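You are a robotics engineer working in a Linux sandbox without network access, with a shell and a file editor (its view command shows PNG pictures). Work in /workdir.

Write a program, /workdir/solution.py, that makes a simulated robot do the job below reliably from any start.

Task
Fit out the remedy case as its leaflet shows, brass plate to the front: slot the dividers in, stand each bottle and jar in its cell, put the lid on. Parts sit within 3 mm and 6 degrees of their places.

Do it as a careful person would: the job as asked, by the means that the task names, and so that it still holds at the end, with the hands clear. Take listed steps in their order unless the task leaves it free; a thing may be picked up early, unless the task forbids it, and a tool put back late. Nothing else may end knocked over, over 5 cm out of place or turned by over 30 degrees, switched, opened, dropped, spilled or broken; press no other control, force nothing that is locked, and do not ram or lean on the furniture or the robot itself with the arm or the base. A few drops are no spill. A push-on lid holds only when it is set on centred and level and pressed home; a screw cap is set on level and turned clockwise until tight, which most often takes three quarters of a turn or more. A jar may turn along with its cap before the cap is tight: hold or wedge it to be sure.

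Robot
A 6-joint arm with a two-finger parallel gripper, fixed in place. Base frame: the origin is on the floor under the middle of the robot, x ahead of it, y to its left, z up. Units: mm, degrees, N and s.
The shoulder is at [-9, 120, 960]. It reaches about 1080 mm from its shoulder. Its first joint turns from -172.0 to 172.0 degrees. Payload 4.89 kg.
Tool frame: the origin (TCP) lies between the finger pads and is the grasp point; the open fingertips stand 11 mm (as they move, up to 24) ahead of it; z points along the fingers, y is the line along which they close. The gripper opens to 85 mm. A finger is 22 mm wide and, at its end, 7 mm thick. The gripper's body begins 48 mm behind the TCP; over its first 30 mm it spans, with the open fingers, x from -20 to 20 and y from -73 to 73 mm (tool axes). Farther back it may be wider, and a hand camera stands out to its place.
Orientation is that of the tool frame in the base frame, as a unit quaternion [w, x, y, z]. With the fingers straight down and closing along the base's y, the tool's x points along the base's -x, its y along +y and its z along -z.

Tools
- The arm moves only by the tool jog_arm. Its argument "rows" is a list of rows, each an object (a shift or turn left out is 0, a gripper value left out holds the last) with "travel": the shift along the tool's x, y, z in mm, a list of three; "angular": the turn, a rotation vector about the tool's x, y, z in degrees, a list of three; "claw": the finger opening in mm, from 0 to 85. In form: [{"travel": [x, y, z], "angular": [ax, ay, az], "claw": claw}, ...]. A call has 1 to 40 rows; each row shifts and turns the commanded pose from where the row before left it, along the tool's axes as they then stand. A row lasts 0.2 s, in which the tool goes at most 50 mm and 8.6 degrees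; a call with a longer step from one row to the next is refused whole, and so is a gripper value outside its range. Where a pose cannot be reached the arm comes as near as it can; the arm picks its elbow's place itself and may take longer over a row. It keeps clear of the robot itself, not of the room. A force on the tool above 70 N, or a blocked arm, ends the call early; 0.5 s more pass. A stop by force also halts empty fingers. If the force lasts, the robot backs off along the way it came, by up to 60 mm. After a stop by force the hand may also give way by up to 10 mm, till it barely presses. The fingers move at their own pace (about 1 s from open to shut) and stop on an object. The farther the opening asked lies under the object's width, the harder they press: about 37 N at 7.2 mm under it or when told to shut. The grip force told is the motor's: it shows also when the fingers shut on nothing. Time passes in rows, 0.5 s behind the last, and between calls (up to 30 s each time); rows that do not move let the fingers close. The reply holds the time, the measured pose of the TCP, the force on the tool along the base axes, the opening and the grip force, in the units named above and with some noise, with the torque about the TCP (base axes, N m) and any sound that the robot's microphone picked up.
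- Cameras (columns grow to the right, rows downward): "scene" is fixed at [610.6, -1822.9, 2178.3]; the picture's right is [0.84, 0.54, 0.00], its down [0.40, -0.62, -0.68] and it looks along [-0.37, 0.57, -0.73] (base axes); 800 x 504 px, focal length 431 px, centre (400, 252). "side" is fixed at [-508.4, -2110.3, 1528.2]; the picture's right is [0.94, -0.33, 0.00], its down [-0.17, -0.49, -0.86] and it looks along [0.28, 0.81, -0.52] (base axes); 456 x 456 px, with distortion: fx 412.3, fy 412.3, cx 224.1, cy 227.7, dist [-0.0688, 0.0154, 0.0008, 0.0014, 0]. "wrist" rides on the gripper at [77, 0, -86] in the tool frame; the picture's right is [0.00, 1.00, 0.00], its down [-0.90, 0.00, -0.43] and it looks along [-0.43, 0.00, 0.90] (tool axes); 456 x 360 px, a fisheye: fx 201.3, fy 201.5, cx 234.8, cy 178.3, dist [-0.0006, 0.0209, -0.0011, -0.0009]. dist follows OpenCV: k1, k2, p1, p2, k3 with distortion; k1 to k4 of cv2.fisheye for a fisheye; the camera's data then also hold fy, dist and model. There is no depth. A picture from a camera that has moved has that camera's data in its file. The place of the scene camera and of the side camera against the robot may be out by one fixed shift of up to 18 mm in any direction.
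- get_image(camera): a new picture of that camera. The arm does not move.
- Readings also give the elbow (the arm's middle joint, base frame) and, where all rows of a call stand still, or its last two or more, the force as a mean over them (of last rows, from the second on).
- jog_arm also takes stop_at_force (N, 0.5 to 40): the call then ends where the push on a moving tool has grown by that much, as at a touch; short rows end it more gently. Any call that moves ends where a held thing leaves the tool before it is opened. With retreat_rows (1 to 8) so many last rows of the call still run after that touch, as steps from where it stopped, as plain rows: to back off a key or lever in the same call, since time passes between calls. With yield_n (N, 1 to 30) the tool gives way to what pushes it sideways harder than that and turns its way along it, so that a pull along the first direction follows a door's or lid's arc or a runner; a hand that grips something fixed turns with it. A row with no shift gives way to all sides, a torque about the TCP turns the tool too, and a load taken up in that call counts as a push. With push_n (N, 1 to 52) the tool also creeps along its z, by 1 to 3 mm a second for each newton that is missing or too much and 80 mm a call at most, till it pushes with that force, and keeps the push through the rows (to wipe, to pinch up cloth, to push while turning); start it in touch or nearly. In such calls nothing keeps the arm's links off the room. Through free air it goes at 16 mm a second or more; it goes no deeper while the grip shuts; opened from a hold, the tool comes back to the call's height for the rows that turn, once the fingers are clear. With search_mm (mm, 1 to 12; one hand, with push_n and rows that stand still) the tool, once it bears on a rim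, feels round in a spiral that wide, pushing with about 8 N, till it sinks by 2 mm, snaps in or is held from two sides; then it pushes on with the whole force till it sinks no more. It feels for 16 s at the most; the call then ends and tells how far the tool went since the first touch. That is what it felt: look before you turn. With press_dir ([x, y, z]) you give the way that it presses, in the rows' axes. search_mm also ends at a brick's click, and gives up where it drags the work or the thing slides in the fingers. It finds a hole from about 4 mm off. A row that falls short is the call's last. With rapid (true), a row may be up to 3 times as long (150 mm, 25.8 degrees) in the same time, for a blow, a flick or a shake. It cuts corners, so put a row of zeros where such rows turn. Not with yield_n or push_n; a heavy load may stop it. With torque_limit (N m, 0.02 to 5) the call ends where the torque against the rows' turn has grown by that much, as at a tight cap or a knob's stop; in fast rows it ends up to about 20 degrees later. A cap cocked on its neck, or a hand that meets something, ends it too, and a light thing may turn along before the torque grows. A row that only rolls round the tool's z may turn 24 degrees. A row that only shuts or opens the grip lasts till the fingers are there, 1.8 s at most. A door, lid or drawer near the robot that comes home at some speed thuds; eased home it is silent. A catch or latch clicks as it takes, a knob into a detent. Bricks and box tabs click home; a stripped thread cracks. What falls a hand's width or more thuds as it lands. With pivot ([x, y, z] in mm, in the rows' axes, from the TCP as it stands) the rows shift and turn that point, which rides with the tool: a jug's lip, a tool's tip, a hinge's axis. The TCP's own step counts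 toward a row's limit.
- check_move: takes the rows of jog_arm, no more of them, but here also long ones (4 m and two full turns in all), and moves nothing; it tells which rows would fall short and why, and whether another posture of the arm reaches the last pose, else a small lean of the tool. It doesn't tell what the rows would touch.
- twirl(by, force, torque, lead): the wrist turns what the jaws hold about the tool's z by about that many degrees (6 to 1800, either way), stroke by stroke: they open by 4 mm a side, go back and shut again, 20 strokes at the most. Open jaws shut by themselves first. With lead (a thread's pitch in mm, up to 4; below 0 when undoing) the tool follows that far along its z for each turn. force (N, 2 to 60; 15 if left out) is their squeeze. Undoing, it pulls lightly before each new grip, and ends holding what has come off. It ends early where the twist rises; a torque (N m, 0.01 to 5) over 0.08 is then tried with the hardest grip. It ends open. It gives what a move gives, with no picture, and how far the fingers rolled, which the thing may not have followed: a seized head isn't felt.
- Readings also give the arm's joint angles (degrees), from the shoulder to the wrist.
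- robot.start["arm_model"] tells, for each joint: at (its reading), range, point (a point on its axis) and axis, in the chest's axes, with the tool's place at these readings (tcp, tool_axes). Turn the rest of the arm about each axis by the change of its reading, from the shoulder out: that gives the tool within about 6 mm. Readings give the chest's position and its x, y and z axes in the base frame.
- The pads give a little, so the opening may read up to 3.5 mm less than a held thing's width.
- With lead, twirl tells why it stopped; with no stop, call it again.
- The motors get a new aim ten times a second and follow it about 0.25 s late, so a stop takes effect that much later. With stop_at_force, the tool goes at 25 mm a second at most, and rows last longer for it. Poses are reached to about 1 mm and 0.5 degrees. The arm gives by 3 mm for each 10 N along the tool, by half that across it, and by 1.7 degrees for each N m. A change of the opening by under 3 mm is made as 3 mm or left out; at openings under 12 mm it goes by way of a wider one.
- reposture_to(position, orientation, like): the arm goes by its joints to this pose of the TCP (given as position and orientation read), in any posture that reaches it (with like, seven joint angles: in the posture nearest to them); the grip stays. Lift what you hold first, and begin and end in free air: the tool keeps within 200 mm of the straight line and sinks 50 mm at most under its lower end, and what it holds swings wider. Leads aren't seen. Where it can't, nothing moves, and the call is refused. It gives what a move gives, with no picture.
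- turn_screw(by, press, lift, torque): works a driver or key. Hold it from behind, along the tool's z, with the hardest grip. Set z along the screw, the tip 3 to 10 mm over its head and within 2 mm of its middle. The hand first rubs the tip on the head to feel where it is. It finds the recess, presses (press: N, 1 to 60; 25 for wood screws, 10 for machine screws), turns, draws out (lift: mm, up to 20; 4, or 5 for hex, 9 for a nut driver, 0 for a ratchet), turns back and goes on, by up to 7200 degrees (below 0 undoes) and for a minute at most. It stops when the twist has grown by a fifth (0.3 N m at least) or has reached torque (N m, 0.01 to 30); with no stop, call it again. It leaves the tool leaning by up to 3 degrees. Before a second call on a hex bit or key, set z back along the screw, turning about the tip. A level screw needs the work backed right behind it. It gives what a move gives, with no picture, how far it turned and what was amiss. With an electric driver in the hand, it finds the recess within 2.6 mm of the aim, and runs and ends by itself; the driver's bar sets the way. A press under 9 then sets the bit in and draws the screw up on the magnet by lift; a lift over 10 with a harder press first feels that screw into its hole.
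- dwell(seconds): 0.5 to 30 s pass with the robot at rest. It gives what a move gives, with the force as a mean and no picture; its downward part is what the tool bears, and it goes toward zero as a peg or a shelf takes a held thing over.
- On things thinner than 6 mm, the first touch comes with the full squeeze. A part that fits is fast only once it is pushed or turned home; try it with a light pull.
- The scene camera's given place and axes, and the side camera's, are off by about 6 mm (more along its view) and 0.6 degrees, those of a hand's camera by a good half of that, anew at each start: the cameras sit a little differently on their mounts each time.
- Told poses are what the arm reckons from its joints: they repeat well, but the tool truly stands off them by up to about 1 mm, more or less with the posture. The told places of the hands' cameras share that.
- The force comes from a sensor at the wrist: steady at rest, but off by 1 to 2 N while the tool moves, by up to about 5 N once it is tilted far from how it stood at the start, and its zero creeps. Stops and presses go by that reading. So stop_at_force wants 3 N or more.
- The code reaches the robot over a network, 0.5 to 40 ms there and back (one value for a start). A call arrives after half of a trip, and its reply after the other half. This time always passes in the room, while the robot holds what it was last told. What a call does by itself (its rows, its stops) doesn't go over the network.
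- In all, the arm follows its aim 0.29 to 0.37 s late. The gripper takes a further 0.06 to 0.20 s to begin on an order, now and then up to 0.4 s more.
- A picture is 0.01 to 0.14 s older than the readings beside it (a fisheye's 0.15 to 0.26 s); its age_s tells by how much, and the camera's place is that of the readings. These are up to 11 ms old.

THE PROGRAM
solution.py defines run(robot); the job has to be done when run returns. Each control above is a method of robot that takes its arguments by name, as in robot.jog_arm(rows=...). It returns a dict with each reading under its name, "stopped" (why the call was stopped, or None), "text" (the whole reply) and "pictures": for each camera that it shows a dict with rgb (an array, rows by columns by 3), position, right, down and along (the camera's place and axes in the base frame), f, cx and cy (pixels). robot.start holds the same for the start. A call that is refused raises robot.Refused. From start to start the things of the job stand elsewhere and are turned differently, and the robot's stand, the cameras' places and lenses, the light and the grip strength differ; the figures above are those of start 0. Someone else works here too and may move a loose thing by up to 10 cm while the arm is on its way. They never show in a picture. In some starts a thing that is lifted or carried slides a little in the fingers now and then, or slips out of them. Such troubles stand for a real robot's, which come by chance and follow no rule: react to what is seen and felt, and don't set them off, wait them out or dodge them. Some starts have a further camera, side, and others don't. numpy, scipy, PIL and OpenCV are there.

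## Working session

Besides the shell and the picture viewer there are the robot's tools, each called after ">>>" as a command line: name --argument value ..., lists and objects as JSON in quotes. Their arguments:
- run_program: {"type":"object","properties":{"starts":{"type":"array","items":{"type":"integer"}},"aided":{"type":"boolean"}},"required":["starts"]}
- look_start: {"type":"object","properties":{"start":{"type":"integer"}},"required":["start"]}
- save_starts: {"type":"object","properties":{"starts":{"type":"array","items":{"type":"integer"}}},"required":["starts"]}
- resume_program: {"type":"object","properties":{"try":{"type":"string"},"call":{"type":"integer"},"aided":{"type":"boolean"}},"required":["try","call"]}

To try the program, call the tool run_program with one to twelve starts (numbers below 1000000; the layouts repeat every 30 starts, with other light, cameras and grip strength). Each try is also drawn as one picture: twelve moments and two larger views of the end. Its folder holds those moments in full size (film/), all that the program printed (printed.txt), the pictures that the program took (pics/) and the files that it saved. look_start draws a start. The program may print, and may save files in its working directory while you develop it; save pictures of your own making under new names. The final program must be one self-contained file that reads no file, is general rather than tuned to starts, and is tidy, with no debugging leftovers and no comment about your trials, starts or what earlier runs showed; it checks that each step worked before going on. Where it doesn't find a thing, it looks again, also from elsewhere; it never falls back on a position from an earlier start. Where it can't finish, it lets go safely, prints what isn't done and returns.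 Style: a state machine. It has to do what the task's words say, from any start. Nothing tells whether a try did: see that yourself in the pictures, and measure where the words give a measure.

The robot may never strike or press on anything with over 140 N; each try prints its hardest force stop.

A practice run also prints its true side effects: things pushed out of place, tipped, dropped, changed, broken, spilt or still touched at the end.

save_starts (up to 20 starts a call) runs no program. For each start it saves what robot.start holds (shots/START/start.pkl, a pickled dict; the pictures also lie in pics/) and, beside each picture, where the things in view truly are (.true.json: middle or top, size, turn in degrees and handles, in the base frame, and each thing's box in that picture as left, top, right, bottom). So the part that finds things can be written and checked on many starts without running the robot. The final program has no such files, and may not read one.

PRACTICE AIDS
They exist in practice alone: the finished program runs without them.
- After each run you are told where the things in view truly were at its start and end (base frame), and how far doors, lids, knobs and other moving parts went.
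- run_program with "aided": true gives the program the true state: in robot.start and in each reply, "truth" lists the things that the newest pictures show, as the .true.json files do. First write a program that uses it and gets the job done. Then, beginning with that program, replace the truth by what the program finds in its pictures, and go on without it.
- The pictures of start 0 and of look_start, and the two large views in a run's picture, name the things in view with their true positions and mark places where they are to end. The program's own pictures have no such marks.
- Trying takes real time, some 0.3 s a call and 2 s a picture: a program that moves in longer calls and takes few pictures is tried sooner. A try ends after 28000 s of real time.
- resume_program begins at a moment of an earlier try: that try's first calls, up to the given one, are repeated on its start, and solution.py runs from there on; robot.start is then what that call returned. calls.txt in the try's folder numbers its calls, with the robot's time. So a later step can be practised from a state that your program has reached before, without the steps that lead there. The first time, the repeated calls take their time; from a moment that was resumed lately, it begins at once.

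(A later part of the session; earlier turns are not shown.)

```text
short in [-0.2 -0.1 44.3] F [ 0.1  0.  -0.3] op 3.3 -> [-0.1  0.4  0. ] yaw 0 tilt 0
long in [0.4 0.  0.3] F [0.  0.3 3.2] op 3.3 -> [0.6 0.8 0. ] yaw 0 tilt 0
hawthorn in [ 0.5 -0.7 -0.1] F [ 0.  -0.3  2. ] op 20.8 -> [ 0.5 -1.8  0. ] yaw 0 tilt 0
valerian in [-0.   0.4  0.3] F [0.2 0.  2.5] op 20.8 -> [-1.1  0.5  0. ] yaw -6 tilt 0
arnica in [-0.3 -0.2  0.1] F [-0.2  0.4  2.6] op 20.8 -> [ 0.1 -0.1  0. ] yaw 0 tilt 0
thyme in [-0.1 -0.   0. ] F [ 0.1 -0.5  2.8] op 20.8 -> [ 0.1 -0.7  0. ] yaw 0 tilt 0
yarrow in [-0.5 -0.6  0. ] F [0.2 0.  2.6] op 20.8 -> [ 0.  -0.3  0. ] yaw 0 tilt 0
violet in [ 0.2 -0.5 -0.1] F [-0.2 -0.1  3.2] op 22.4 -> [-0.4 -0.8  0. ] yaw -78 tilt 0
marigold in [-0.   0.2 -0.4] F [-0.6 -0.2  0.9] op 22.4 -> [-0.4 -0.4  0. ] yaw -4 tilt 0
sage in [ 0.7 -0.2 -0.6] F [-0.1  0.  -0.3] op 22.4 -> [ 0.8 -1.   0. ] yaw 0 tilt 0
rose in [0.4 0.4 0.4] F [-0.6 -0.5  2.9] op 22.8 -> [-0.3  0.1  0. ] yaw 0 tilt 0
linden in [ 0.7 -0.4 -0.1] F [ 0.  -0.5  3.2] op 22.4 -> [-0.1 -0.5  0. ] yaw 253 tilt 0
STOP stopped in row 4: the held thing left the tool; the commanded pose is  [ 829.5 -336.7  872.5] [-0.2  0.  -0.2] 492.9
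LOST lid lift 25.0 away 0.5830951894845359
    [-1.2  0.8  0. ] yaw 0 tilt 0
lid in [1.1 1.3 2.1] F [ 0.3  2.5 -0.9] op 11.6 -> [ 1.  -0.4  0.5] yaw 0 tilt 0

start 7: the program ran to its end; ended at 460 s after 419 calls; force stops 0; side effects: none; picture: runs/010_start7/film.png
truly, at the start (base frame, mm): short divider middle [703.0, 460.0, 775.0], turned -82.0 degrees; short divider middle [709.0, 421.0, 775.0], turned -82.0 degrees; short divider middle [715.0, 381.0, 775.0], turned -82.0 degrees; short divider middle [721.0, 342.0, 775.0], turned -82.0 degrees; long divider middle [804.0, 415.0, 775.0], turned -82.0 degrees; hawthorn tincture bottle middle [623.0, -26.0, 791.0], turned -82.0 degrees; valerian tincture bottle middle [568.0, 380.0, 791.0], turned -82.0 degrees; arnica tincture bottle middle [710.0, -135.0, 791.0], turned -82.0 degrees; thyme tincture bottle middle [636.0, 299.0, 791.0], turned -82.0 degrees; yarrow tincture bottle middle [654.0, -204.0, 791.0], turned -82.0 degrees; corked violet jar middle [555.0, 469.0, 792.0], turned -82.0 degrees; corked marigold jar middle [707.0, -192.0, 792.0], turned 58.0 degrees; corked sage jar middle [637.0, -85.0, 792.0], turned -82.0 degrees; corked rose jar middle [573.0, 315.0, 792.0], turned -82.0 degrees; corked linden jar middle [707.0, -63.0, 792.0], turned -148.0 degrees; case lid middle [840.0, -91.0, 796.0], turned -82.0 degrees
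truly, at the end (base frame, mm): long divider middle [713.0, 149.0, 812.0], turned -82.0 degrees; hawthorn tincture bottle middle [721.0, 229.0, 801.0], turned -81.0 degrees; valerian tincture bottle middle [728.0, 191.0, 801.0], turned -82.0 degrees; arnica tincture bottle middle [733.0, 151.0, 801.0], turned -81.0 degrees; thyme tincture bottle middle [738.0, 111.0, 801.0], turned -82.0 degrees; yarrow tincture bottle middle [744.0, 73.0, 801.0], turned -82.0 degrees; corked violet jar middle [682.0, 224.0, 802.0], turned -82.0 degrees; corked marigold jar middle [688.0, 185.0, 802.0], turned 58.0 degrees; corked sage jar middle [692.0, 145.0, 802.0], turned -82.0 degrees; corked rose jar middle [700.0, 105.0, 802.0], turned -82.0 degrees; corked linden jar middle [706.0, 66.0, 802.0], turned -148.0 degrees; case lid middle [714.0, 148.0, 844.0], turned -82.0 degrees; remedy case middle [714.0, 149.0, 780.0], turned -82.0 degrees; cream work board middle [713.0, 149.0, 753.0], turned -82.0 degrees; remedy case leaflet middle [1050.0, 125.0, 873.0], turned -82.0 degrees
49 [713.37 148.05   8.33 761.6   -1.12   2.05   5.94  -0.28   0.15   0.17] 0.1008743887930426
sd [0.03 0.03 0.03 0.13 0.14 0.16 0.1  0.04 0.04 0.03]
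short in [ 0.   0.1 -0.5] F [-0.9 -0.4  1.5] op 3.2 -> [-0.1  0.2  0. ] yaw -0 tilt 0
short in [0.2 0.  0.6] F [-1.8  0.1  3.9] op 3.2 -> [-0.   0.8  0. ] yaw -0 tilt 0
short in [ 0.5 -0.  -0.4] F [ 0.1 -0.2  2.3] op 3.2 -> [ 0.6 -0.   0. ] yaw -0 tilt 0
BLOCKED [0.11, -0.12, -0.01] stopped in row 6: the force on the tool changed by as much as was asked; the commanded pose now lies on the row's line, as far along as the tool got
short in [ 0.7  0.6 44.9] F [-0.9 -0.8 -0.5] op 3.2 -> [0.4 0.6 0. ] yaw -0 tilt 0
BLOCKED [-0.04, -0.02, 0.02] stopped in row 10: the force on the tool changed by as much as was asked; the commanded pose now lies on the row's line, as far along as the tool got
long in [-0.   0.3 35.4] F [-0.1  0.5  0.5] op 3.2 -> [-0.2  1.1 31. ] yaw -0 tilt 8
hawthorn in [ 0.  -0.   0.5] F [-1.6 -0.7  3.6] op 20.9 -> [-0.7 -0.9  0. ] yaw 1 tilt 0
valerian in [ 0.8  0.  -0.2] F [-0.4  0.4 -0.1] op 20.9 -> [0.6 0.2 0. ] yaw -0 tilt 0
arnica in [ 0.2 -0.1  0.5] F [-0.4 -0.1  0.3] op 20.9 -> [-0.2 -0.1  0. ] yaw 1 tilt 0
thyme in [-0.4  0.3 -0.6] F [-1.1  0.4  0. ] op 20.9 -> [-1.  -0.4  0. ] yaw -0 tilt 0
yarrow in [-0.2  0.7  0. ] F [-0.4  0.6  3.3] op 20.9 -> [-0.5  1.2  0. ] yaw -0 tilt 0
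violet in [-0.4 -0.4  0.1] F [-0.5 -0.2  1. ] op 22.9 -> [-0.1 -0.5  0. ] yaw -0 tilt 0
marigold in [ 0.5 -0.1  0.1] F [-0.9 -0.8  3.8] op 22.3 -> [0.2 0.1 0. ] yaw 140 tilt 0
sage in [ 0.  -0.1 -0.2] F [-0.6 -0.4  2.7] op 22.9 -> [-1.7  0.2  0. ] yaw -0 tilt 0
rose in [ 0.4 -0.2 -0.4] F [-0.8 -0.7  2.3] op 22.9 -> [ 0.3 -0.5  0. ] yaw -0 tilt 0
linden in [ 0.3 -0.3 -0.3] F [-0.1  0.3  3.1] op 22.3 -> [0.6 0.  0. ] yaw -66 tilt 0
lid in [0.2 0.4 1. ] F [-0.8  0.   0.8] op 11.9 -> [ 0.5 -0.1  0.5] yaw -0 tilt 0

start 8: the program ran to its end; ended at 494 s after 438 calls; force stops 0; side effects: none; picture: runs/010_start8/film.png
truly, at the start (base frame, mm): short divider middle [623.0, 494.0, 775.0], turned -81.0 degrees; short divider middle [629.0, 454.0, 775.0], turned -81.0 degrees; short divider middle [636.0, 415.0, 775.0], turned -81.0 degrees; short divider middle [643.0, 376.0, 775.0], turned -81.0 degrees; long divider middle [724.0, 450.0, 775.0], turned -81.0 degrees; hawthorn tincture bottle middle [539.0, 7.0, 791.0], turned -64.0 degrees; valerian tincture bottle middle [490.0, 411.0, 791.0], turned -81.0 degrees; arnica tincture bottle middle [627.0, -105.0, 791.0], turned 37.0 degrees; thyme tincture bottle middle [559.0, 331.0, 791.0], turned -81.0 degrees; yarrow tincture bottle middle [586.0, -171.0, 791.0], turned -81.0 degrees; corked violet jar middle [456.0, 514.0, 792.0], turned 158.0 degrees; corked marigold jar middle [655.0, -160.0, 792.0], turned -81.0 degrees; corked sage jar middle [567.0, -53.0, 792.0], turned -81.0 degrees; corked rose jar middle [480.0, 355.0, 792.0], turned -154.0 degrees; corked linden jar middle [626.0, -12.0, 792.0], turned -81.0 degrees; case lid middle [770.0, -54.0, 796.0], turned -81.0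 degrees
truly, at the end (base frame, mm): short divider middle [629.0, 242.0, 782.0], turned -81.0 degrees; short divider middle [636.0, 202.0, 782.0], turned -81.0 degrees; short divider middle [649.0, 123.0, 782.0], turned -81.0 degrees; long divider middle [639.0, 182.0, 782.0], turned -80.0 degrees; hawthorn tincture bottle middle [646.0, 265.0, 801.0], turned -65.0 degrees; valerian tincture bottle middle [652.0, 225.0, 801.0], turned -80.0 degrees; arnica tincture bottle middle [658.0, 187.0, 801.0], turned 37.0 degrees; thyme tincture bottle middle [665.0, 146.0, 801.0], turned -81.0 degrees; yarrow tincture bottle middle [672.0, 107.0, 801.0], turned -80.0 degrees; corked violet jar middle [606.0, 257.0, 802.0], turned 158.0 degrees; corked marigold jar middle [612.0, 218.0, 802.0], turned -81.0 degrees; corked sage jar middle [620.0, 179.0, 802.0], turned -80.0 degrees; corked rose jar middle [626.0, 140.0, 802.0], turned -154.0 degrees; corked linden jar middle [632.0, 100.0, 802.0], turned -81.0 degrees; case lid middle [639.0, 182.0, 844.0], turned -80.0 degrees; remedy case middle [639.0, 182.0, 780.0], turned -81.0 degrees
35 [638.96 182.39   9.56 762.24   0.1    1.84   1.48   0.29  -0.03  -0.06] 0.1216495460096953
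sd [0.03 0.03 0.04 0.15 0.2  0.22 0.13 0.06 0.05 0.04]
short in [ 0.  -0.2 -0.6] F [-0.4 -0.3  4. ] op 3.0 -> [-0.  -0.2  0. ] yaw -0 tilt 0
short in [-0.2  0.2  0.1] F [-0.2 -0.7  3.6] op 3.0 -> [-0.2  0.4  0. ] yaw -1 tilt 0
short in [-0.1  0.1  0.2] F [ 0.6 -0.5  1.3] op 3.0 -> [ 0.3 -0.2  0. ] yaw -1 tilt 0
short in [ 0.  -0.4 -0.3] F [ 0.2 -0.7  2.5] op 3.0 -> [-0.1 -0.5  0. ] yaw -1 tilt 0
BLOCKED [0.09, 0.02, -0.01] stopped in row 7: the force on the tool changed by as much as was asked; the commanded pose now lies on the row's line, as far along as the tool got
long in [ 0.7  0.  44.1] F [ 0.1 -0.7 -0.6] op 3.0 -> [-0.  -0.4  0. ] yaw 0 tilt 0
hawthorn in [0.5 0.3 0. ] F [-0.9 -0.6  4.2] op 20.9 -> [0.6 0.3 0. ] yaw 15 tilt 0
valerian in [-0.8  0.6 -0.5] F [ 0.1 -0.4  2.7] op 20.9 -> [-0.1 -0.1  0. ] yaw 0 tilt 0
arnica in [-0.2 -0.1  0.4] F [ 0.  -0.2  3.5] op 20.9 -> [-0.5  1.4  0. ] yaw 117 tilt 0
thyme in [-0.2 -0.   0.7] F [-0.6 -0.4  4. ] op 20.9 -> [-0.3 -0.2  0. ] yaw -1 tilt 0
yarrow in [-0.1  0.9  0. ] F [-0.1 -0.7  2.8] op 20.9 -> [0.1 0.2 0. ] yaw 0 tilt 0
violet in [-0.1 -0.2  0.1] F [ 0.1 -1.1  4. ] op 22.4 -> [-0.2 -1.   0. ] yaw 238 tilt 0
marigold in [-0.1 -0.1  0.1] F [-0.9 -0.5  5. ] op 22.4 -> [-0.7 -0.4  0. ] yaw -1 tilt 0
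sage in [ 0.5 -0.3 -0.3] F [-0.3 -0.6  1. ] op 22.4 -> [ 0.7 -0.2  0. ] yaw 0 tilt 0
rose in [-0.1  0.4  0.2] F [-1.2 -1.2  4.3] op 22.4 -> [0.2 0.3 0. ] yaw -74 tilt 0
linden in [ 0.1  0.9 -0.4] F [ 0.6 -1.3  2. ] op 22.4 -> [-0.5 -0.1  0. ] yaw -1 tilt 0
lid in [0.6 0.1 0.6] F [ 0.2 -0.6  0.8] op 12.2 -> [-0.  -0.4  0.5] yaw 0 tilt 0

start 9: the program ran to its end; ended at 476 s after 448 calls; force stops 0; side effects: none; picture: runs/010_start9/film.png
truly, at the start (base frame, mm): short divider middle [942.0, 146.0, 775.0], turned -105.0 degrees; short divider middle [922.0, 69.0, 775.0], turned -105.0 degrees; short divider middle [912.0, 30.0, 775.0], turned -105.0 degrees; long divider middle [1017.0, 64.0, 775.0], turned -105.0 degrees; hawthorn tincture bottle middle [677.0, -270.0, 791.0], turned -105.0 degrees; valerian tincture bottle middle [787.0, 125.0, 791.0], turned -105.0 degrees; arnica tincture bottle middle [715.0, -404.0, 791.0], turned -105.0 degrees; thyme tincture bottle middle [817.0, 24.0, 791.0], turned -105.0 degrees; yarrow tincture bottle middle [636.0, -446.0, 791.0], turned -105.0 degrees; corked violet jar middle [820.0, 181.0, 792.0], turned 76.0 degrees; corked marigold jar middle [704.0, -464.0, 792.0], turned -105.0 degrees; corked sage jar middle [667.0, -330.0, 792.0], turned -105.0 degrees; corked rose jar middle [765.0, 63.0, 792.0], turned -105.0 degrees; corked linden jar middle [738.0, -317.0, 792.0], turned -105.0 degrees; case lid middle [852.0, -414.0, 796.0], turned -105.0 degrees
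truly, at the end (base frame, mm): long divider middle [829.0, -145.0, 782.0], turned -105.0 degrees; hawthorn tincture bottle middle [869.0, -74.0, 801.0], turned -104.0 degrees; arnica tincture bottle middle [848.0, -151.0, 801.0], turned -105.0 degrees; thyme tincture bottle middle [838.0, -189.0, 801.0], turned -105.0 degrees; yarrow tincture bottle middle [829.0, -228.0, 801.0], turned -105.0 degrees; corked marigold jar middle [821.0, -100.0, 802.0], turned -105.0 degrees; corked sage jar middle [809.0, -140.0, 802.0], turned -105.0 degrees; corked rose jar middle [800.0, -177.0, 802.0], turned -105.0 degrees; corked linden jar middle [789.0, -217.0, 802.0], turned -105.0 degrees; case lid middle [829.0, -145.0, 844.0], turned -105.0 degrees; remedy case middle [829.0, -145.0, 780.0], turned -105.0 degrees; cream work board middle [829.0, -145.0, 753.0], turned -105.0 degrees; remedy case leaflet middle [1103.0, -288.0, 873.0], turned -109.0 degrees
EXTRA [('out of reach, approached as far as the arm can', 'row 3 (row 3: joint 3 at its end (1 is at the shoulder); short by 7.0 mm and 2.0 degrees)')]
38 [ 828.89 -145.18  -14.66  764.59   -1.31    2.01    0.62   -0.57    0.23    0.14] 0.3261122941066656
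sd [0.03 0.03 0.04 0.15 0.18 0.21 0.12 0.06 0.04 0.04]
BLOCKED [-0.05, 0.01, 0.01] stopped in row 7: the force on the tool changed by as much as was asked; the commanded pose now lies on the row's line, as far along as the tool got
short in [ 0.1 -0.1 42.7] F [ 0.8  0.1 -0.4] op 3.1 -> [0.3 0.2 0. ] yaw -0 tilt 0
BLOCKED [0.07, 0.0, -0.01] stopped in row 7: the force on the tool changed by as much as was asked; the commanded pose now lies on the row's line, as far along as the tool got
short in [ 0.7 -0.1 43.3] F [-0.1 -0.5  0.5] op 3.1 -> [ 0.2 -0.6  0. ] yaw -0 tilt 0
BLOCKED [0.1, 0.04, 0.0] stopped in row 6: the force on the tool changed by as much as was asked; the commanded pose now lies on the row's line, as far along as the tool got
short in [ 0.2  0.2 44.4] F [ 0.2 -0.6  0.6] op 3.1 -> [-0.2 -0.4  0. ] yaw -0 tilt 0
BLOCKED [0.03, 0.09, 0.01] stopped in row 6: the force on the tool changed by as much as was asked; the commanded pose now lies on the row's line, as far along as the tool got
short in [ 0.1  0.1 45.3] F [0.3 0.  0.8] op 3.1 -> [-1.8  0.6 37. ] yaw -0 tilt 9
tilt -35 -40
long in [0.4 0.1 5.1] F [-0.6 -0.2  0.9] op 3.1 -> [-0.1 -0.   0. ] yaw -0 tilt 0
hawthorn in [-0.2 -0.2 -0.1] F [-0.5 -0.7  3.2] op 20.8 -> [ 0.2 -1.1  0. ] yaw 1 tilt 0
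valerian in [ 0.5  0.6 -0.3] F [ 0.  -0.4  2.8] op 20.8 -> [1.1 0.8 0. ] yaw -0 tilt 0
arnica in [ 0.4  0.1 -0.5] F [-0.1 -1.   2.5] op 21.3 -> [-0.2 -0.9  0. ] yaw -0 tilt 0
thyme in [0.6 0.  0.8] F [-0.7  0.1  2.9] op 20.8 -> [-0.1 -0.2  0. ] yaw -0 tilt 0
yarrow in [ 0.5 -0.1 -0.2] F [ 0.3 -0.4  3.1] op 20.8 -> [ 1.3 -0.2  0. ] yaw -0 tilt 0
violet in [ 0.5  0.3 -0.2] F [0.1 0.  1.4] op 22.4 -> [0.4 0.7 0. ] yaw 181 tilt 0
marigold in [-0.   0.1  0.2] F [0.  0.3 3.7] op 22.9 -> [0.5 1.4 0. ] yaw -0 tilt 0
sage in [-0.6 -0.2  0. ] F [-0.1 -0.2  3.7] op 22.4 -> [-0.7 -0.4  0. ] yaw -0 tilt 0
rose in [-0.   0.4 -0.4] F [ 0.8 -0.5  0.4] op 22.4 -> [0.1 1.6 0. ] yaw -0 tilt 0
linden in [0.3 0.  0.6] F [ 0.4 -0.4  3.8] op 22.9 -> [-0.2  0.1  0. ] yaw -0 tilt 0
lid in [-0.1  0.2  0. ] F [1.1 0.2 0.7] op 12.0 -> [-0.1 -0.   0.5] yaw -0 tilt 0

start 10: the program ran to its end; ended at 501 s after 424 calls; force stops 0; side effects: none; picture: runs/010_start10/film.png
truly, at the start (base frame, mm): short divider middle [555.0, 624.0, 775.0], turned -76.0 degrees; short divider middle [565.0, 585.0, 775.0], turned -76.0 degrees; short divider middle [575.0, 546.0, 775.0], turned -76.0 degrees; short divider middle [584.0, 508.0, 775.0], turned -76.0 degrees; long divider middle [660.0, 589.0, 775.0], turned -76.0 degrees; hawthorn tincture bottle middle [525.0, 132.0, 791.0], turned -76.0 degrees; valerian tincture bottle middle [429.0, 530.0, 791.0], turned -76.0 degrees; arnica tincture bottle middle [622.0, 32.0, 791.0], turned -76.0 degrees; thyme tincture bottle middle [505.0, 456.0, 791.0], turned -76.0 degrees; yarrow tincture bottle middle [574.0, -42.0, 791.0], turned -76.0 degrees; corked violet jar middle [407.0, 618.0, 792.0], turned -76.0 degrees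; corked marigold jar middle [642.0, -25.0, 792.0], turned -76.0 degrees; corked sage jar middle [544.0, 75.0, 792.0], turned -76.0 degrees; corked rose jar middle [440.0, 466.0, 792.0], turned -76.0 degrees; corked linden jar middle [600.0, 120.0, 792.0], turned -76.0 degrees; case lid middle [747.0, 90.0, 796.0], turned -76.0 degrees
truly, at the end (base frame, mm): short divider middle [582.0, 373.0, 782.0], turned -76.0 degrees; long divider middle [597.0, 315.0, 782.0], turned -76.0 degrees; hawthorn tincture bottle middle [597.0, 397.0, 801.0], turned -76.0 degrees; valerian tincture bottle middle [606.0, 359.0, 801.0], turned -76.0 degrees; arnica tincture bottle middle [616.0, 319.0, 801.0], turned -76.0 degrees; thyme tincture bottle middle [625.0, 282.0, 801.0], turned -76.0 degrees; yarrow tincture bottle middle [636.0, 242.0, 801.0], turned -76.0 degrees; corked violet jar middle [557.0, 388.0, 802.0], turned -76.0 degrees; corked marigold jar middle [568.0, 350.0, 802.0], turned -76.0 degrees; corked sage jar middle [577.0, 310.0, 802.0], turned -76.0 degrees; corked rose jar middle [587.0, 272.0, 802.0], turned -76.0 degrees; corked linden jar middle [598.0, 232.0, 802.0], turned -76.0 degrees; case lid middle [597.0, 315.0, 844.0], turned -76.0 degrees; remedy case middle [597.0, 315.0, 780.0], turned -76.0 degrees; cream work board middle [597.0, 315.0, 753.0], turned -76.0 degrees; remedy case leaflet middle [916.0, 190.0, 873.0], turned -77.0 degrees
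51 [597.07 314.96  14.31 762.35  -0.55   5.18  -1.37  -0.15   0.44  -0.03] 0.14914986172327507
sd [0.03 0.03 0.03 0.13 0.15 0.17 0.11 0.04 0.04 0.03]
short in [ 0.3  0.1 -0.6] F [-0.4  0.2  3.4] op 3.2 -> [ 0.3 -0.   0. ] yaw -0 tilt 0
short in [ 0.1  0.2 -0.2] F [0.  0.1 1.3] op 3.2 -> [0.4 0.4 0. ] yaw -0 tilt 0
short in [0.6 0.5 0.1] F [-0.1  0.2  0.9] op 3.2 -> [0.2 0.7 0. ] yaw -0 tilt 0
short in [-0.3 -0.1  0. ] F [-0.3  0.2  0.8] op 3.2 -> [-0.2 -0.2  0. ] yaw -0 tilt 0
long in [-0.2  0.2  0.2] F [0.6 0.1 1. ] op 3.2 -> [0.4 0.2 0. ] yaw -0 tilt 0
hawthorn in [0.4 0.2 0.1] F [0.4 0.2 1.3] op 20.7 -> [ 0.2 -0.3  0. ] yaw -0 tilt 0
valerian in [-0.5 -0.2  0. ] F [-0.2 -0.1  3.3] op 20.7 -> [-0.2  0.6  0. ] yaw -0 tilt 0
arnica in [-0.2  0.   0. ] F [-0.3 -0.2  3.2] op 20.7 -> [-0.3 -0.8  0. ] yaw -0 tilt 0
thyme in [-0.1  0.6  0.4] F [0.2 0.2 2.8] op 20.7 -> [-0.9  1.4  0. ] yaw -0 tilt 0
yarrow in [ 0.4 -0.3  0.1] F [-0.2 -0.1  2.9] op 20.7 -> [-0.  -0.2  0. ] yaw -0 tilt 0
violet in [-0.4  0.3 -0.4] F [-0.6  0.4  2.9] op 22.3 -> [-0.7  0.6  0. ] yaw -0 tilt 0
marigold in [ 0.7  0.4 -0.2] F [-0.1  0.3  2.4] op 22.3 -> [0.5 0.9 0. ] yaw -0 tilt 0
sage in [-0.2 -0.4  0.5] F [-0.1  0.1  1.1] op 22.8 -> [-0.5  0.2  0. ] yaw -0 tilt 0
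rose in [-0.   1.  -0.5] F [-0.6  0.1  2.4] op 22.3 -> [-0.2  0.9  0. ] yaw -0 tilt 0
linden in [ 0.7 -0.1  0.4] F [-0.6 -0.4  5. ] op 22.8 -> [ 0.7 -0.6  0. ] yaw -0 tilt 0
lid in [0.2 0.3 0.7] F [-0.4  0.4  0.9] op 12.0 -> [0.1 0.1 0.5] yaw -0 tilt 0

start 11: the program ran to its end; ended at 550 s after 488 calls; force stops 0; side effects: none; picture: runs/010_start11/film.png
truly, at the start (base frame, mm): short divider middle [613.0, 557.0, 775.0], turned -78.0 degrees; short divider middle [622.0, 517.0, 775.0], turned -78.0 degrees; short divider middle [630.0, 478.0, 775.0], turned -78.0 degrees; short divider middle [639.0, 439.0, 775.0], turned -78.0 degrees; long divider middle [717.0, 518.0, 775.0], turned -78.0 degrees; hawthorn tincture bottle middle [586.0, 59.0, 791.0], turned -105.0 degrees; valerian tincture bottle middle [484.0, 467.0, 791.0], turned -78.0 degrees; arnica tincture bottle middle [651.0, -39.0, 791.0], turned -144.0 degrees; thyme tincture bottle middle [557.0, 391.0, 791.0], turned -78.0 degrees; yarrow tincture bottle middle [610.0, -109.0, 791.0], turned -78.0 degrees; corked violet jar middle [467.0, 531.0, 792.0], turned -142.0 degrees; corked marigold jar middle [667.0, -115.0, 792.0], turned 29.0 degrees; corked sage jar middle [580.0, -10.0, 792.0], turned 141.0 degrees; corked rose jar middle [493.0, 403.0, 792.0], turned -78.0 degrees; corked linden jar middle [641.0, 51.0, 792.0], turned -78.0 degrees; case lid middle [787.0, 16.0, 796.0], turned -78.0 degrees
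truly, at the end (base frame, mm): short divider middle [632.0, 305.0, 782.0], turned -78.0 degrees; short divider middle [640.0, 266.0, 782.0], turned -78.0 degrees; short divider middle [657.0, 188.0, 782.0], turned -78.0 degrees; long divider middle [681.0, 510.0, 763.0], turned -78.0 degrees; hawthorn tincture bottle middle [647.0, 330.0, 801.0], turned -105.0 degrees; valerian tincture bottle middle [656.0, 290.0, 801.0], turned -78.0 degrees; arnica tincture bottle middle [664.0, 251.0, 801.0], turned -144.0 degrees; thyme tincture bottle middle [672.0, 211.0, 801.0], turned -73.0 degrees; yarrow tincture bottle middle [681.0, 173.0, 801.0], turned -78.0 degrees; corked violet jar middle [608.0, 320.0, 802.0], turned -142.0 degrees; corked marigold jar middle [616.0, 282.0, 802.0], turned 29.0 degrees; corked sage jar middle [624.0, 242.0, 802.0], turned 141.0 degrees; corked rose jar middle [634.0, 204.0, 802.0], turned -73.0 degrees; corked linden jar middle [641.0, 165.0, 802.0], turned -78.0 degrees; case lid middle [645.0, 247.0, 844.0], turned -78.0 degrees; remedy case middle [645.0, 246.0, 780.0], turned -78.0 degrees
] 0.09504977952578737
sd [0.03 0.03 0.03 0.12 0.14 0.16 0.1  0.04 0.03 0.03]
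short in [ 0.4 -0.3  0.3] F [ 0.4 -0.3  0. ] op 3.2 -> [-0.2  0.1  0. ] yaw -0 tilt 0
short in [ 0.   0.4 -0.2] F [-1.4 -0.4  4.5] op 3.2 -> [ 0.3 -0.1  0. ] yaw -0 tilt 0
short in [0.5 0.3 0.3] F [-0.5  0.7  3. ] op 3.2 -> [-0.5 -0.1  0. ] yaw -0 tilt 0
STOP stopped in row 4: the held thing left the tool; the commanded pose is  [612.9 557.1 830.9] [-0.6 -0.3 -0.9] 132.6
LOST short lift 24.899999999999977 away 0.14142135623734164
    [ 1.  -0.2  0. ] yaw -0 tilt 0
BLOCKED [-0.01, -0.01, 0.01] stopped in row 7: the force on the tool changed by as much as was asked; the commanded pose now lies on the row's line, as far along as the tool got
short in [-0.3  0.4 43.2] F [-0.5  0.   0. ] op 3.2 -> [0.2 0.  0. ] yaw -0 tilt 0
STOP stopped in row 4: the held thing left the tool; the commanded pose is  [678.1 509.7 898.8] [-0.7  0.1 -1. ] 178.0
LOST long lift 95.79999999999995 away 39.77562067397564
    [-31.8  -0.3 -13. ] yaw -0 tilt 64
EMPTY long 0.0
[0. 0. 0.] yaw -0 tilt 64
LOST long lift -6.600000000000023 away 7.49533188057737
    [-1.   0.2  0. ] yaw -0 tilt 64
MOVED long [-4.12 -0.13  1.  ] -78.0 60
FALLEN {'name': 'long divider', 'centre': [681.0, 510.0, 763.0], 'size': [201.0, 3.0, 40.0], 'yaw': -78.0, 'tilt': 60, 'foot_top_z': [751.0, 775.0]}
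hawthorn in [-0.2  0.7  0.4] F [0.  0.2 2.3] op 20.8 -> [0.3 1.2 0. ] yaw -27 tilt 0
valerian in [ 0.4 -0.3  0.1] F [-0.4 -0.4  2.7] op 20.8 -> [0.2 0.1 0. ] yaw -0 tilt 0
arnica in [ 0.2  0.4 -0.1] F [-1.1  0.1  1.1] op 20.8 -> [-0.2  0.2  0. ] yaw -66 tilt 0
thyme in [-0.9 -0.8  0.8] F [ 0.5 -0.6  2.3] op 20.8 -> [-0.6 -0.7  0. ] yaw 5 tilt 0
STOP stopped in row 4: the held thing left the tool; the commanded pose is  [ 610.1 -108.8  862.3] [ 0.1 -0.1 -1.2] 335.1
LOST yarrow lift 24.299999999999955 away 0.22360679774999168
    [0. 0. 0.] yaw -0 tilt 0
yarrow in [0.4 0.1 0.2] F [-1.  -0.5  3.3] op 20.8 -> [0.1 0.4 0. ] yaw -0 tilt 0
violet in [-0.1  0.1  0.1] F [-1.  0.  2.] op 22.5 -> [-0.3 -0.9  0. ] yaw -64 tilt 0
marigold in [-0.5  0.1  0.1] F [-0.8  0.3  2.1] op 22.5 -> [-0.4  0.2  0. ] yaw 107 tilt 0
sage in [-0.3  0.  -0.3] F [-0.6  0.2  1.6] op 22.5 -> [-1.  -0.6  0. ] yaw 219 tilt 0
rose in [ 0.4 -0.1 -0.1] F [-0.4  0.2  3.1] op 22.8 -> [0.9 0.2 0. ] yaw 5 tilt 0
linden in [-0.4  0.6 -0.1] F [0.  0.1 1.9] op 22.5 -> [-0.5  0.6  0. ] yaw -0 tilt 0
lid in [ 0.2 -0.3  0.7] F [-0.1 -1.3 -0.3] op 12.0 -> [ 0.6 -0.1  0.5] yaw -0 tilt 0

start 13: the program ran to its end; ended at 464 s after 462 calls; force stops 13, the hardest at 109 N; side effects: none; picture: runs/010_start13/film.png
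truly, at the start (base frame, mm): short divider middle [838.0, 456.0, 775.0], turned -86.0 degrees; short divider middle [841.0, 416.0, 775.0], turned -86.0 degrees; short divider middle [844.0, 376.0, 775.0], turned -86.0 degrees; short divider middle [847.0, 336.0, 775.0], turned -86.0 degrees; long divider middle [935.0, 403.0, 775.0], turned -86.0 degrees; hawthorn tincture bottle middle [724.0, -24.0, 791.0], turned -86.0 degrees; valerian tincture bottle middle [698.0, 385.0, 791.0], turned -86.0 degrees; arnica tincture bottle middle [803.0, -139.0, 791.0], turned -86.0 degrees; thyme tincture bottle middle [760.0, 299.0, 791.0], turned -86.0 degrees; yarrow tincture bottle middle [743.0, -204.0, 791.0], turned -86.0 degrees; corked violet jar middle [691.0, 475.0, 792.0], turned -86.0 degrees; corked marigold jar middle [816.0, -215.0, 792.0], turned 71.0 degrees; corked sage jar middle [734.0, -84.0, 792.0], turned -86.0 degrees; corked rose jar middle [680.0, 330.0, 792.0], turned 128.0 degrees; corked linden jar middle [796.0, -49.0, 792.0], turned -86.0 degrees; case lid middle [936.0, -104.0, 796.0], turned -86.0 degrees
truly, at the end (base frame, mm): short divider middle [831.0, 84.0, 782.0], turned -85.0 degrees; long divider middle [935.0, 403.0, 775.0], turned -86.0 degrees; hawthorn tincture bottle middle [841.0, 226.0, 801.0], turned -86.0 degrees; valerian tincture bottle middle [842.0, 185.0, 801.0], turned -86.0 degrees; arnica tincture bottle middle [847.0, 148.0, 801.0], turned -84.0 degrees; thyme tincture bottle middle [848.0, 106.0, 801.0], turned -86.0 degrees; yarrow tincture bottle middle [851.0, 68.0, 801.0], turned -87.0 degrees; corked violet jar middle [800.0, 223.0, 802.0], turned -85.0 degrees; corked marigold jar middle [803.0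, 183.0, 802.0], turned 70.0 degrees; corked sage jar middle [805.0, 144.0, 802.0], turned -85.0 degrees; corked rose jar middle [809.0, 82.0, 818.0], turned 167.0 degrees; corked linden jar middle [845.0, -23.0, 769.0], turned 137.0 degrees; case lid middle [823.0, 147.0, 850.0], turned -87.0 degrees; remedy case middle [826.0, 144.0, 780.0], turned -86.0 degrees; cream work board middle [827.0, 144.0, 753.0], turned -86.0 degrees; remedy case leaflet middle [1173.0, 148.0, 873.0], turned -83.0 degrees
row 2: the force on the tool passed its limit at 98 N (the  [812.2 101.8 928.4] [-2.9  0.4  7.4] 387.5
STOP stopped in row 2: the force on the tool passed its limit at 78 N (the  [812.3 102.  928.5] [-3.  -0.7  6.9] 388.7
STOP stopped in row 2: the force on the tool passed its limit at 78 N (the  [812.9 102.1 928.3] [-3.1 -0.6  7.6] 389.8
STOP stopped in row 2: the force on the tool passed its limit at 77 N (the  [812.7 102.2 928.4] [-2.8 -0.6  5.4] 391.0
SLID rose [-0.2 -0.5  1.1] yaw 214 tilt 1 | [-1.2  1.1  1.6] yaw 213 tilt 4 22.4 22.4
STOP stopped in row 2: the force on the tool passed its limit at 109 N (the [814.9 101.  928.2] [-3.7 -0.7  8.1] 393.8
STOP stopped in row 2: the force on the tool passed its limit at 82 N (the  [814.8 101.2 928.4] [-2.8 -0.6  6. ] 395.0
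STOP stopped in row 2: the force on the tool passed its limit at 81 N (the  [815.1 100.3 928.1] [-3.3 -1.   6.7] 396.2
STOP stopped in row 2: the force on the tool passed its limit at 81 N (the  [815.3 100.6 928.2] [-2.4 -0.6  5.9] 397.3
BLOCKED [-0.02, -0.02, 0.0] stopped in row 3: the force on the tool changed by as much as was asked; the commanded pose now lies on the row's line, as far along as the tool got
rose in [ 5.3 -2.5 79.9] F [-0.2  0.2  1.5] op 22.4 -> [ -1.4 -22.5  18. ] yaw 246 tilt 68
STOP stopped in row 1: the force on the tool passed its limit at 77 N (the  [815.1  63.1 919.8] [-0.9 -0.6  5.8] 419.5
STOP stopped in row 1: the force on the tool passed its limit at 94 N (the  [816.1  62.4 919.4] [-1.2  0.5  7.1] 421.2
SLID linden [-0.1  0.  -0.3] yaw -0 tilt 2 | [0.  0.1 1.9] yaw -0 tilt 2 22.4 22.4
STOP stopped in row 1: the force on the tool passed its limit at 82 N (the  [814.5  62.7 919.6] [-0.8 -0.6  6.1] 424.2
STOP stopped in row 1: the force on the tool passed its limit at 85 N (the  [815.6  62.4 919.3] [-0.8 -0.7  6.7] 425.8
STOP stopped in row 1: the force on the tool passed its limit at 104 N (the [815.   62.7 919.4] [-1.7 -1.7  9.1] 427.5
BLOCKED [0.09, -0.01, 0.0] stopped in row 3: the force on the tool changed by as much as was asked; the commanded pose now lies on the row's line, as far along as the tool got
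linden in [ 3.2 -1.8 71.5] F [-0.2  0.   1.6] op 22.4 -> [ 26.1 -86.8 -34. ] yaw 223 tilt 90
BLOCKED [-0.01, 0.02, 0.01] stopped in row 18: the force on the tool changed by as much as was asked; the commanded pose now lies on the row's line, as far along as the tool got
lid in [-0.8  0.5  9.8] F [-0.3  0.1 -2. ] op 12.0 -> [-2.6  2.3  6.5] yaw -1 tilt 3
```

```bash
cd /workdir; ls; ls dev; ls runs | head -50; wc -l dev/*.py
```

```text
dev
pics
runs
shots
solution.py
start0
v
arm.py
base.py
dotsfit.py
ex1.py
ex2.py
ex3.py
ex4.py
ex5.py
ex6.py
geo.py
mk.sh
show.py
t1.py
t2.py
t3.py
t4.py
tomo.py
x2.npy
x5.npy
002_start1
003_start2
004_start2
005_start2
006_start2
007_start2
008_start2
009_start2
010_start0
010_start1
010_start10
010_start11
010_start13
010_start3
010_start4
010_start5
010_start6
010_start7
010_start8
010_start9
   58 dev/arm.py
   37 dev/base.py
   40 dev/dotsfit.py
   23 dev/ex1.py
   53 dev/ex2.py
   22 dev/ex3.py
   70 dev/ex4.py
   26 dev/ex5.py
   93 dev/ex6.py
   41 dev/geo.py
   10 dev/show.py
   38 dev/t1.py
    7 dev/t2.py
   11 dev/t3.py
   12 dev/t4.py
   24 dev/tomo.py
  565 total
```

```bash
cd /workdir; cat dev/geo.py dev/dotsfit.py dev/arm.py
```

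```text
import numpy as np, cv2, pickle
from scipy.spatial.transform import Rotation as Rot
from scipy.optimize import least_squares
from scipy import ndimage as ndi
np.set_printoptions(precision=2,suppress=True,linewidth=200)
def Rz(a): return Rot.from_euler('z',a,degrees=True).as_matrix()
class Cam:
    def __init__(s,pic,fix=np.zeros(6)):
        s.pic=pic; s.rgb=pic['rgb']
        A=np.array([pic['right'],pic['down'],pic['along']],float).T
        u,_,vt=np.linalg.svd(A); s.A0=u@vt; s.c0=np.array(pic['position'],float)
        s.f=np.array([pic['f'],pic.get('fy',pic['f'])]); s.pp=np.array([pic['cx'],pic['cy']]); s.k=np.array(pic['dist'])
        s.set(fix)
    def set(s,fix):
        s.c=s.c0+s.A0@fix[:3]; s.A=s.A0@Rot.from_rotvec(np.radians(fix[3:6])).as_matrix(); return s
    def proj(s,P):
        q=(np.asarray(P,float)-s.c)@s.A
        r=np.hypot(q[...,0],q[...,1])+1e-9; t=np.arctan2(r,q[...,2]); t2=t*t; k=s.k
        td=t*(1+t2*(k[0]+t2*(k[1]+t2*(k[2]+t2*k[3]))))
        return q[...,:2]*(td/r)[...,None]*s.f+s.pp
    def ray(s,uv):
        m=(np.asarray(uv,float)-s.pp)/s.f; td=np.hypot(m[...,0],m[...,1])+1e-12; t=td.copy(); k=s.k
        for _ in range(8):
            t2=t*t; t=td/(1+t2*(k[0]+t2*(k[1]+t2*(k[2]+t2*k[3]))))
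        d=np.concatenate([m*(np.sin(t)/td)[...,None],np.cos(t)[...,None]],-1)
        return d@s.A.T
    def onz(s,uv,z):
        d=s.ray(uv); return s.c+d*((z-s.c[2])/d[...,2])[...,None]
    def sample(s,P,img=None,interp=cv2.INTER_CUBIC):
        uv=s.proj(P).astype(np.float32)
        return cv2.remap(s.rgb if img is None else img,uv[...,0],uv[...,1],interp)
    def plane(s,O,ex,ey,xr,yr,res,**k):
        x=np.arange(xr[0],xr[1]+1e-6,res); y=np.arange(yr[0],yr[1]+1e-6,res)
        return s.sample(np.asarray(O)+x[None,:,None]*ex+y[:,None,None]*ey,**k)
def load(run): return pickle.load(open(f'/workdir/runs/{run}/log.pkl','rb'))
def save(name,rgb): cv2.imwrite(f'/workdir/v/{name}.png',np.ascontiguousarray(rgb[...,::-1]) if rgb.ndim==3 else rgb)
def grid(ims,cols):
    ims=list(ims); h=max(i.shape[0] for i in ims); w=max(i.shape[1] for i in ims)
    ims=[np.pad(i,((0,h-i.shape[0]),(0,w-i.shape[1]),(0,0))) for i in ims]
    while len(ims)%cols: ims.append(ims[0]*0)
    return np.vstack([np.hstack(ims[i:i+cols]) for i in range(0,len(ims),cols)])
from geo import *
def dots(x):
    F=Rz(x[2]); return np.array([[x[0],x[1],x[3]]])+np.array([[i*20,j*40,0] for i in(-1,1) for j in range(-2,3)])@F.T
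def ring(cam,c,lo=7,hi=15):
    an=np.linspace(0,2*np.pi,48,endpoint=False); rr=np.arange(lo,hi,0.25)
    img=np.sqrt(cam.rgb.astype(np.float32))
    for it in range(3):
        P=c+rr[None,:,None]*np.stack([np.cos(an),np.sin(an),0*an],-1)[:,None,:]
        s=cam.sample(P,img)
        g=np.linalg.norm(ndi.gaussian_filter1d(s,2,axis=1,order=1),axis=2)
        k=g[:,2:-2].argmax(1)+2; i=np.arange(48)
        r=rr[k]+0.25*np.clip(0.5*(g[i,k-1]-g[i,k+1])/(g[i,k-1]-2*g[i,k]+g[i,k+1]-1e-9),-1,1)
        M=np.stack([np.cos(an),np.sin(an),1+0*an],-1); w=np.ones(48)
        for _ in range(6):
            p=np.linalg.lstsq(M*w[:,None],r*w,rcond=None)[0]; e=r-M@p; w=1/np.sqrt(1+(e/0.3)**2)
        c=c+[p[0],p[1],0]
    return c,p[2],np.mean(abs(e)<0.5)
def bundle(cams,x,fixcam=False,verbose=True,fixz=False):
    x=np.array(x,float); x0=x.copy()
    for it in range(3):
        obs=[]
        for v,cam in enumerate(cams):
            cam.set(x[4:])
            for j,d in enumerate(dots(x)):
                c,r,q=ring(cam,d)
                if q>0.8 and abs(r-11)<0.6: obs.append((v,j,cam.proj(c),r))
        def res(x):
            D=dots(x)
            pr=np.r_[x[4:7]/3,x[7:]/0.35] if not fixcam else (x[4:]-x0[4:])*1e3
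            return np.r_[np.concatenate([cams[v].set(x[4:]).proj(D[j])-uv for v,j,uv,r in obs])/0.15,pr,(x[3]-x0[3])*(1e3 if fixz else 0)]
        s=least_squares(res,x); x=s.x
    for c in cams: c.set(x[4:])
    if verbose:
        print(len(obs),x,np.sqrt(np.mean(s.fun**2))*0.15)
        print('sd',np.sqrt(np.diag(np.linalg.inv(s.jac.T@s.jac))))
        if verbose>1:
          for v in range(len(cams)):
            k=[i for i,o in enumerate(obs) if o[0]==v]
            if k: print(v,len(k),s.fun[:-7].reshape(-1,2)[k].mean(0)*0.15,s.fun[:-7].reshape(-1,2)[k].std(0)*0.15)
    return x
def qmat(q): return Rot.from_quat([q[1],q[2],q[3],q[0]]).as_matrix()
DOWN=np.diag([-1.,1,-1])
def Ry(a): return Rot.from_euler('y',a,degrees=True).as_matrix()
def Rx(a): return Rot.from_euler('x',a,degrees=True).as_matrix()
def rv(R): return np.degrees(Rot.from_matrix(R).as_rotvec())
def T(yaw=0,tilt=0,roll=0): return Rz(yaw)@Ry(-tilt)@Rx(roll)@DOWN
UP=np.array([0,0,1.]); MOUNT=np.array([77.6,-.5,-86.6])
KNOWN={'stopped','text','clock','position','orientation','ft_force','mean force','moment','opening','grasp_force','joint angles','elbow',"joints allow a turn about the tool's z of",'chest position','chest axes','pictures','truth'}
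class Arm:
    def __init__(s,robot):
        s.r=robot; s.take(robot.start); s.ap,s.aR=s.p,s.R; s.log=[]; s.fix=np.zeros(6); s.truth={}; s.note=None
    def take(s,d):
        s.d=d; s.p=np.array(d['position'],float); s.R=qmat(d['orientation']); s.F=np.array(d['ft_force']); return d
    def rows(s,way,step,turn=8):
        p,R=s.ap,s.aR; rows=[]
        for q,Q in way:
            q=np.array(q,float); r=Rot.from_matrix(R.T@Q).as_rotvec()
            n=max(1,int(np.ceil(max(np.linalg.norm(q-p)/step,np.degrees(np.linalg.norm(r))/turn))))
            for i in range(n):
                Ri=R@Rot.from_rotvec(r*i/n).as_matrix()
                rows.append({'travel':(Ri.T@(q-p)/n).tolist(),'angular':np.degrees(r/n).tolist()})
            p,R=q,Q
        return rows
    def go(s,p,R=None,step=40,claw=None,settle=0,via=(),**k):
        R=s.aR if R is None else R; p=np.array(p,float)
        rows=s.rows(list(via)+[(p,R)],step)+[{}]*settle
        if claw is not None: rows[0]=dict(rows[0],claw=claw)
        for i in range(0,len(rows),40):
            d=s.take(s.r.jog_arm(rows=rows[i:i+40],**k))
            if d['stopped']: break
        s.ap,s.aR=p,R
        if d['stopped'] or np.linalg.norm(s.p-p)>1.2 and not k: s.ap=s.p
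        if np.linalg.norm(rv(s.R@R.T))>0.7 and not k: s.aR=s.R
        if d['stopped'] and 'as much as was asked' not in d['stopped']: print('STOP',d['stopped'][:70],s.p,s.F,d['clock'])
        extra=[k for k in d if k not in KNOWN]
        if extra: print('EXTRA',[(k,d[k]) for k in extra if 'stopped' not in k and 'stops' not in k]) if any('stop' not in k for k in extra) else None
        return d
    def exact(s,p,R=None,tol=0.4):
        R=s.aR if R is None else R
        s.go(p,R)
        for i in range(4):
            e=s.p-p; w=rv(s.R@R.T)
            if np.linalg.norm(e[:2])<tol and abs(e[2])<0.6 and np.abs(w).max()<0.3: break
            s.ap=s.ap+0.7*e; s.aR=Rot.from_rotvec(np.radians(np.where(abs(w)>0.25,0.6*w,0))).as_matrix()@s.aR
            s.go(p,R)
    def claw(s,c):
        return s.take(s.r.jog_arm(rows=[{'claw':c}]))
    def pic(s,tag):
        d=s.r.get_image(camera='wrist')
        s.log.append(dict(tag=tag,p=s.p,R=s.R,pic=d['pictures']['wrist'],opening=s.d['opening'],truth=d.get('truth'),joints=s.d['joint angles'],fix=s.fix,note=s.note))
        s.truth=d.get('truth')
        return Cam(d['pictures']['wrist'],s.fix)
    def view(s,tag,c,R,**k):
        s.go(c-R@MOUNT,R,settle=2,**k); return s.pic(tag)
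    def reach(s,*way):
        rows=s.rows(way,3000,80)
        return 'every row' in s.r.check_move(rows=rows)['text']
    def save(s): pickle.dump(s.log,open('log.pkl','wb'))
```

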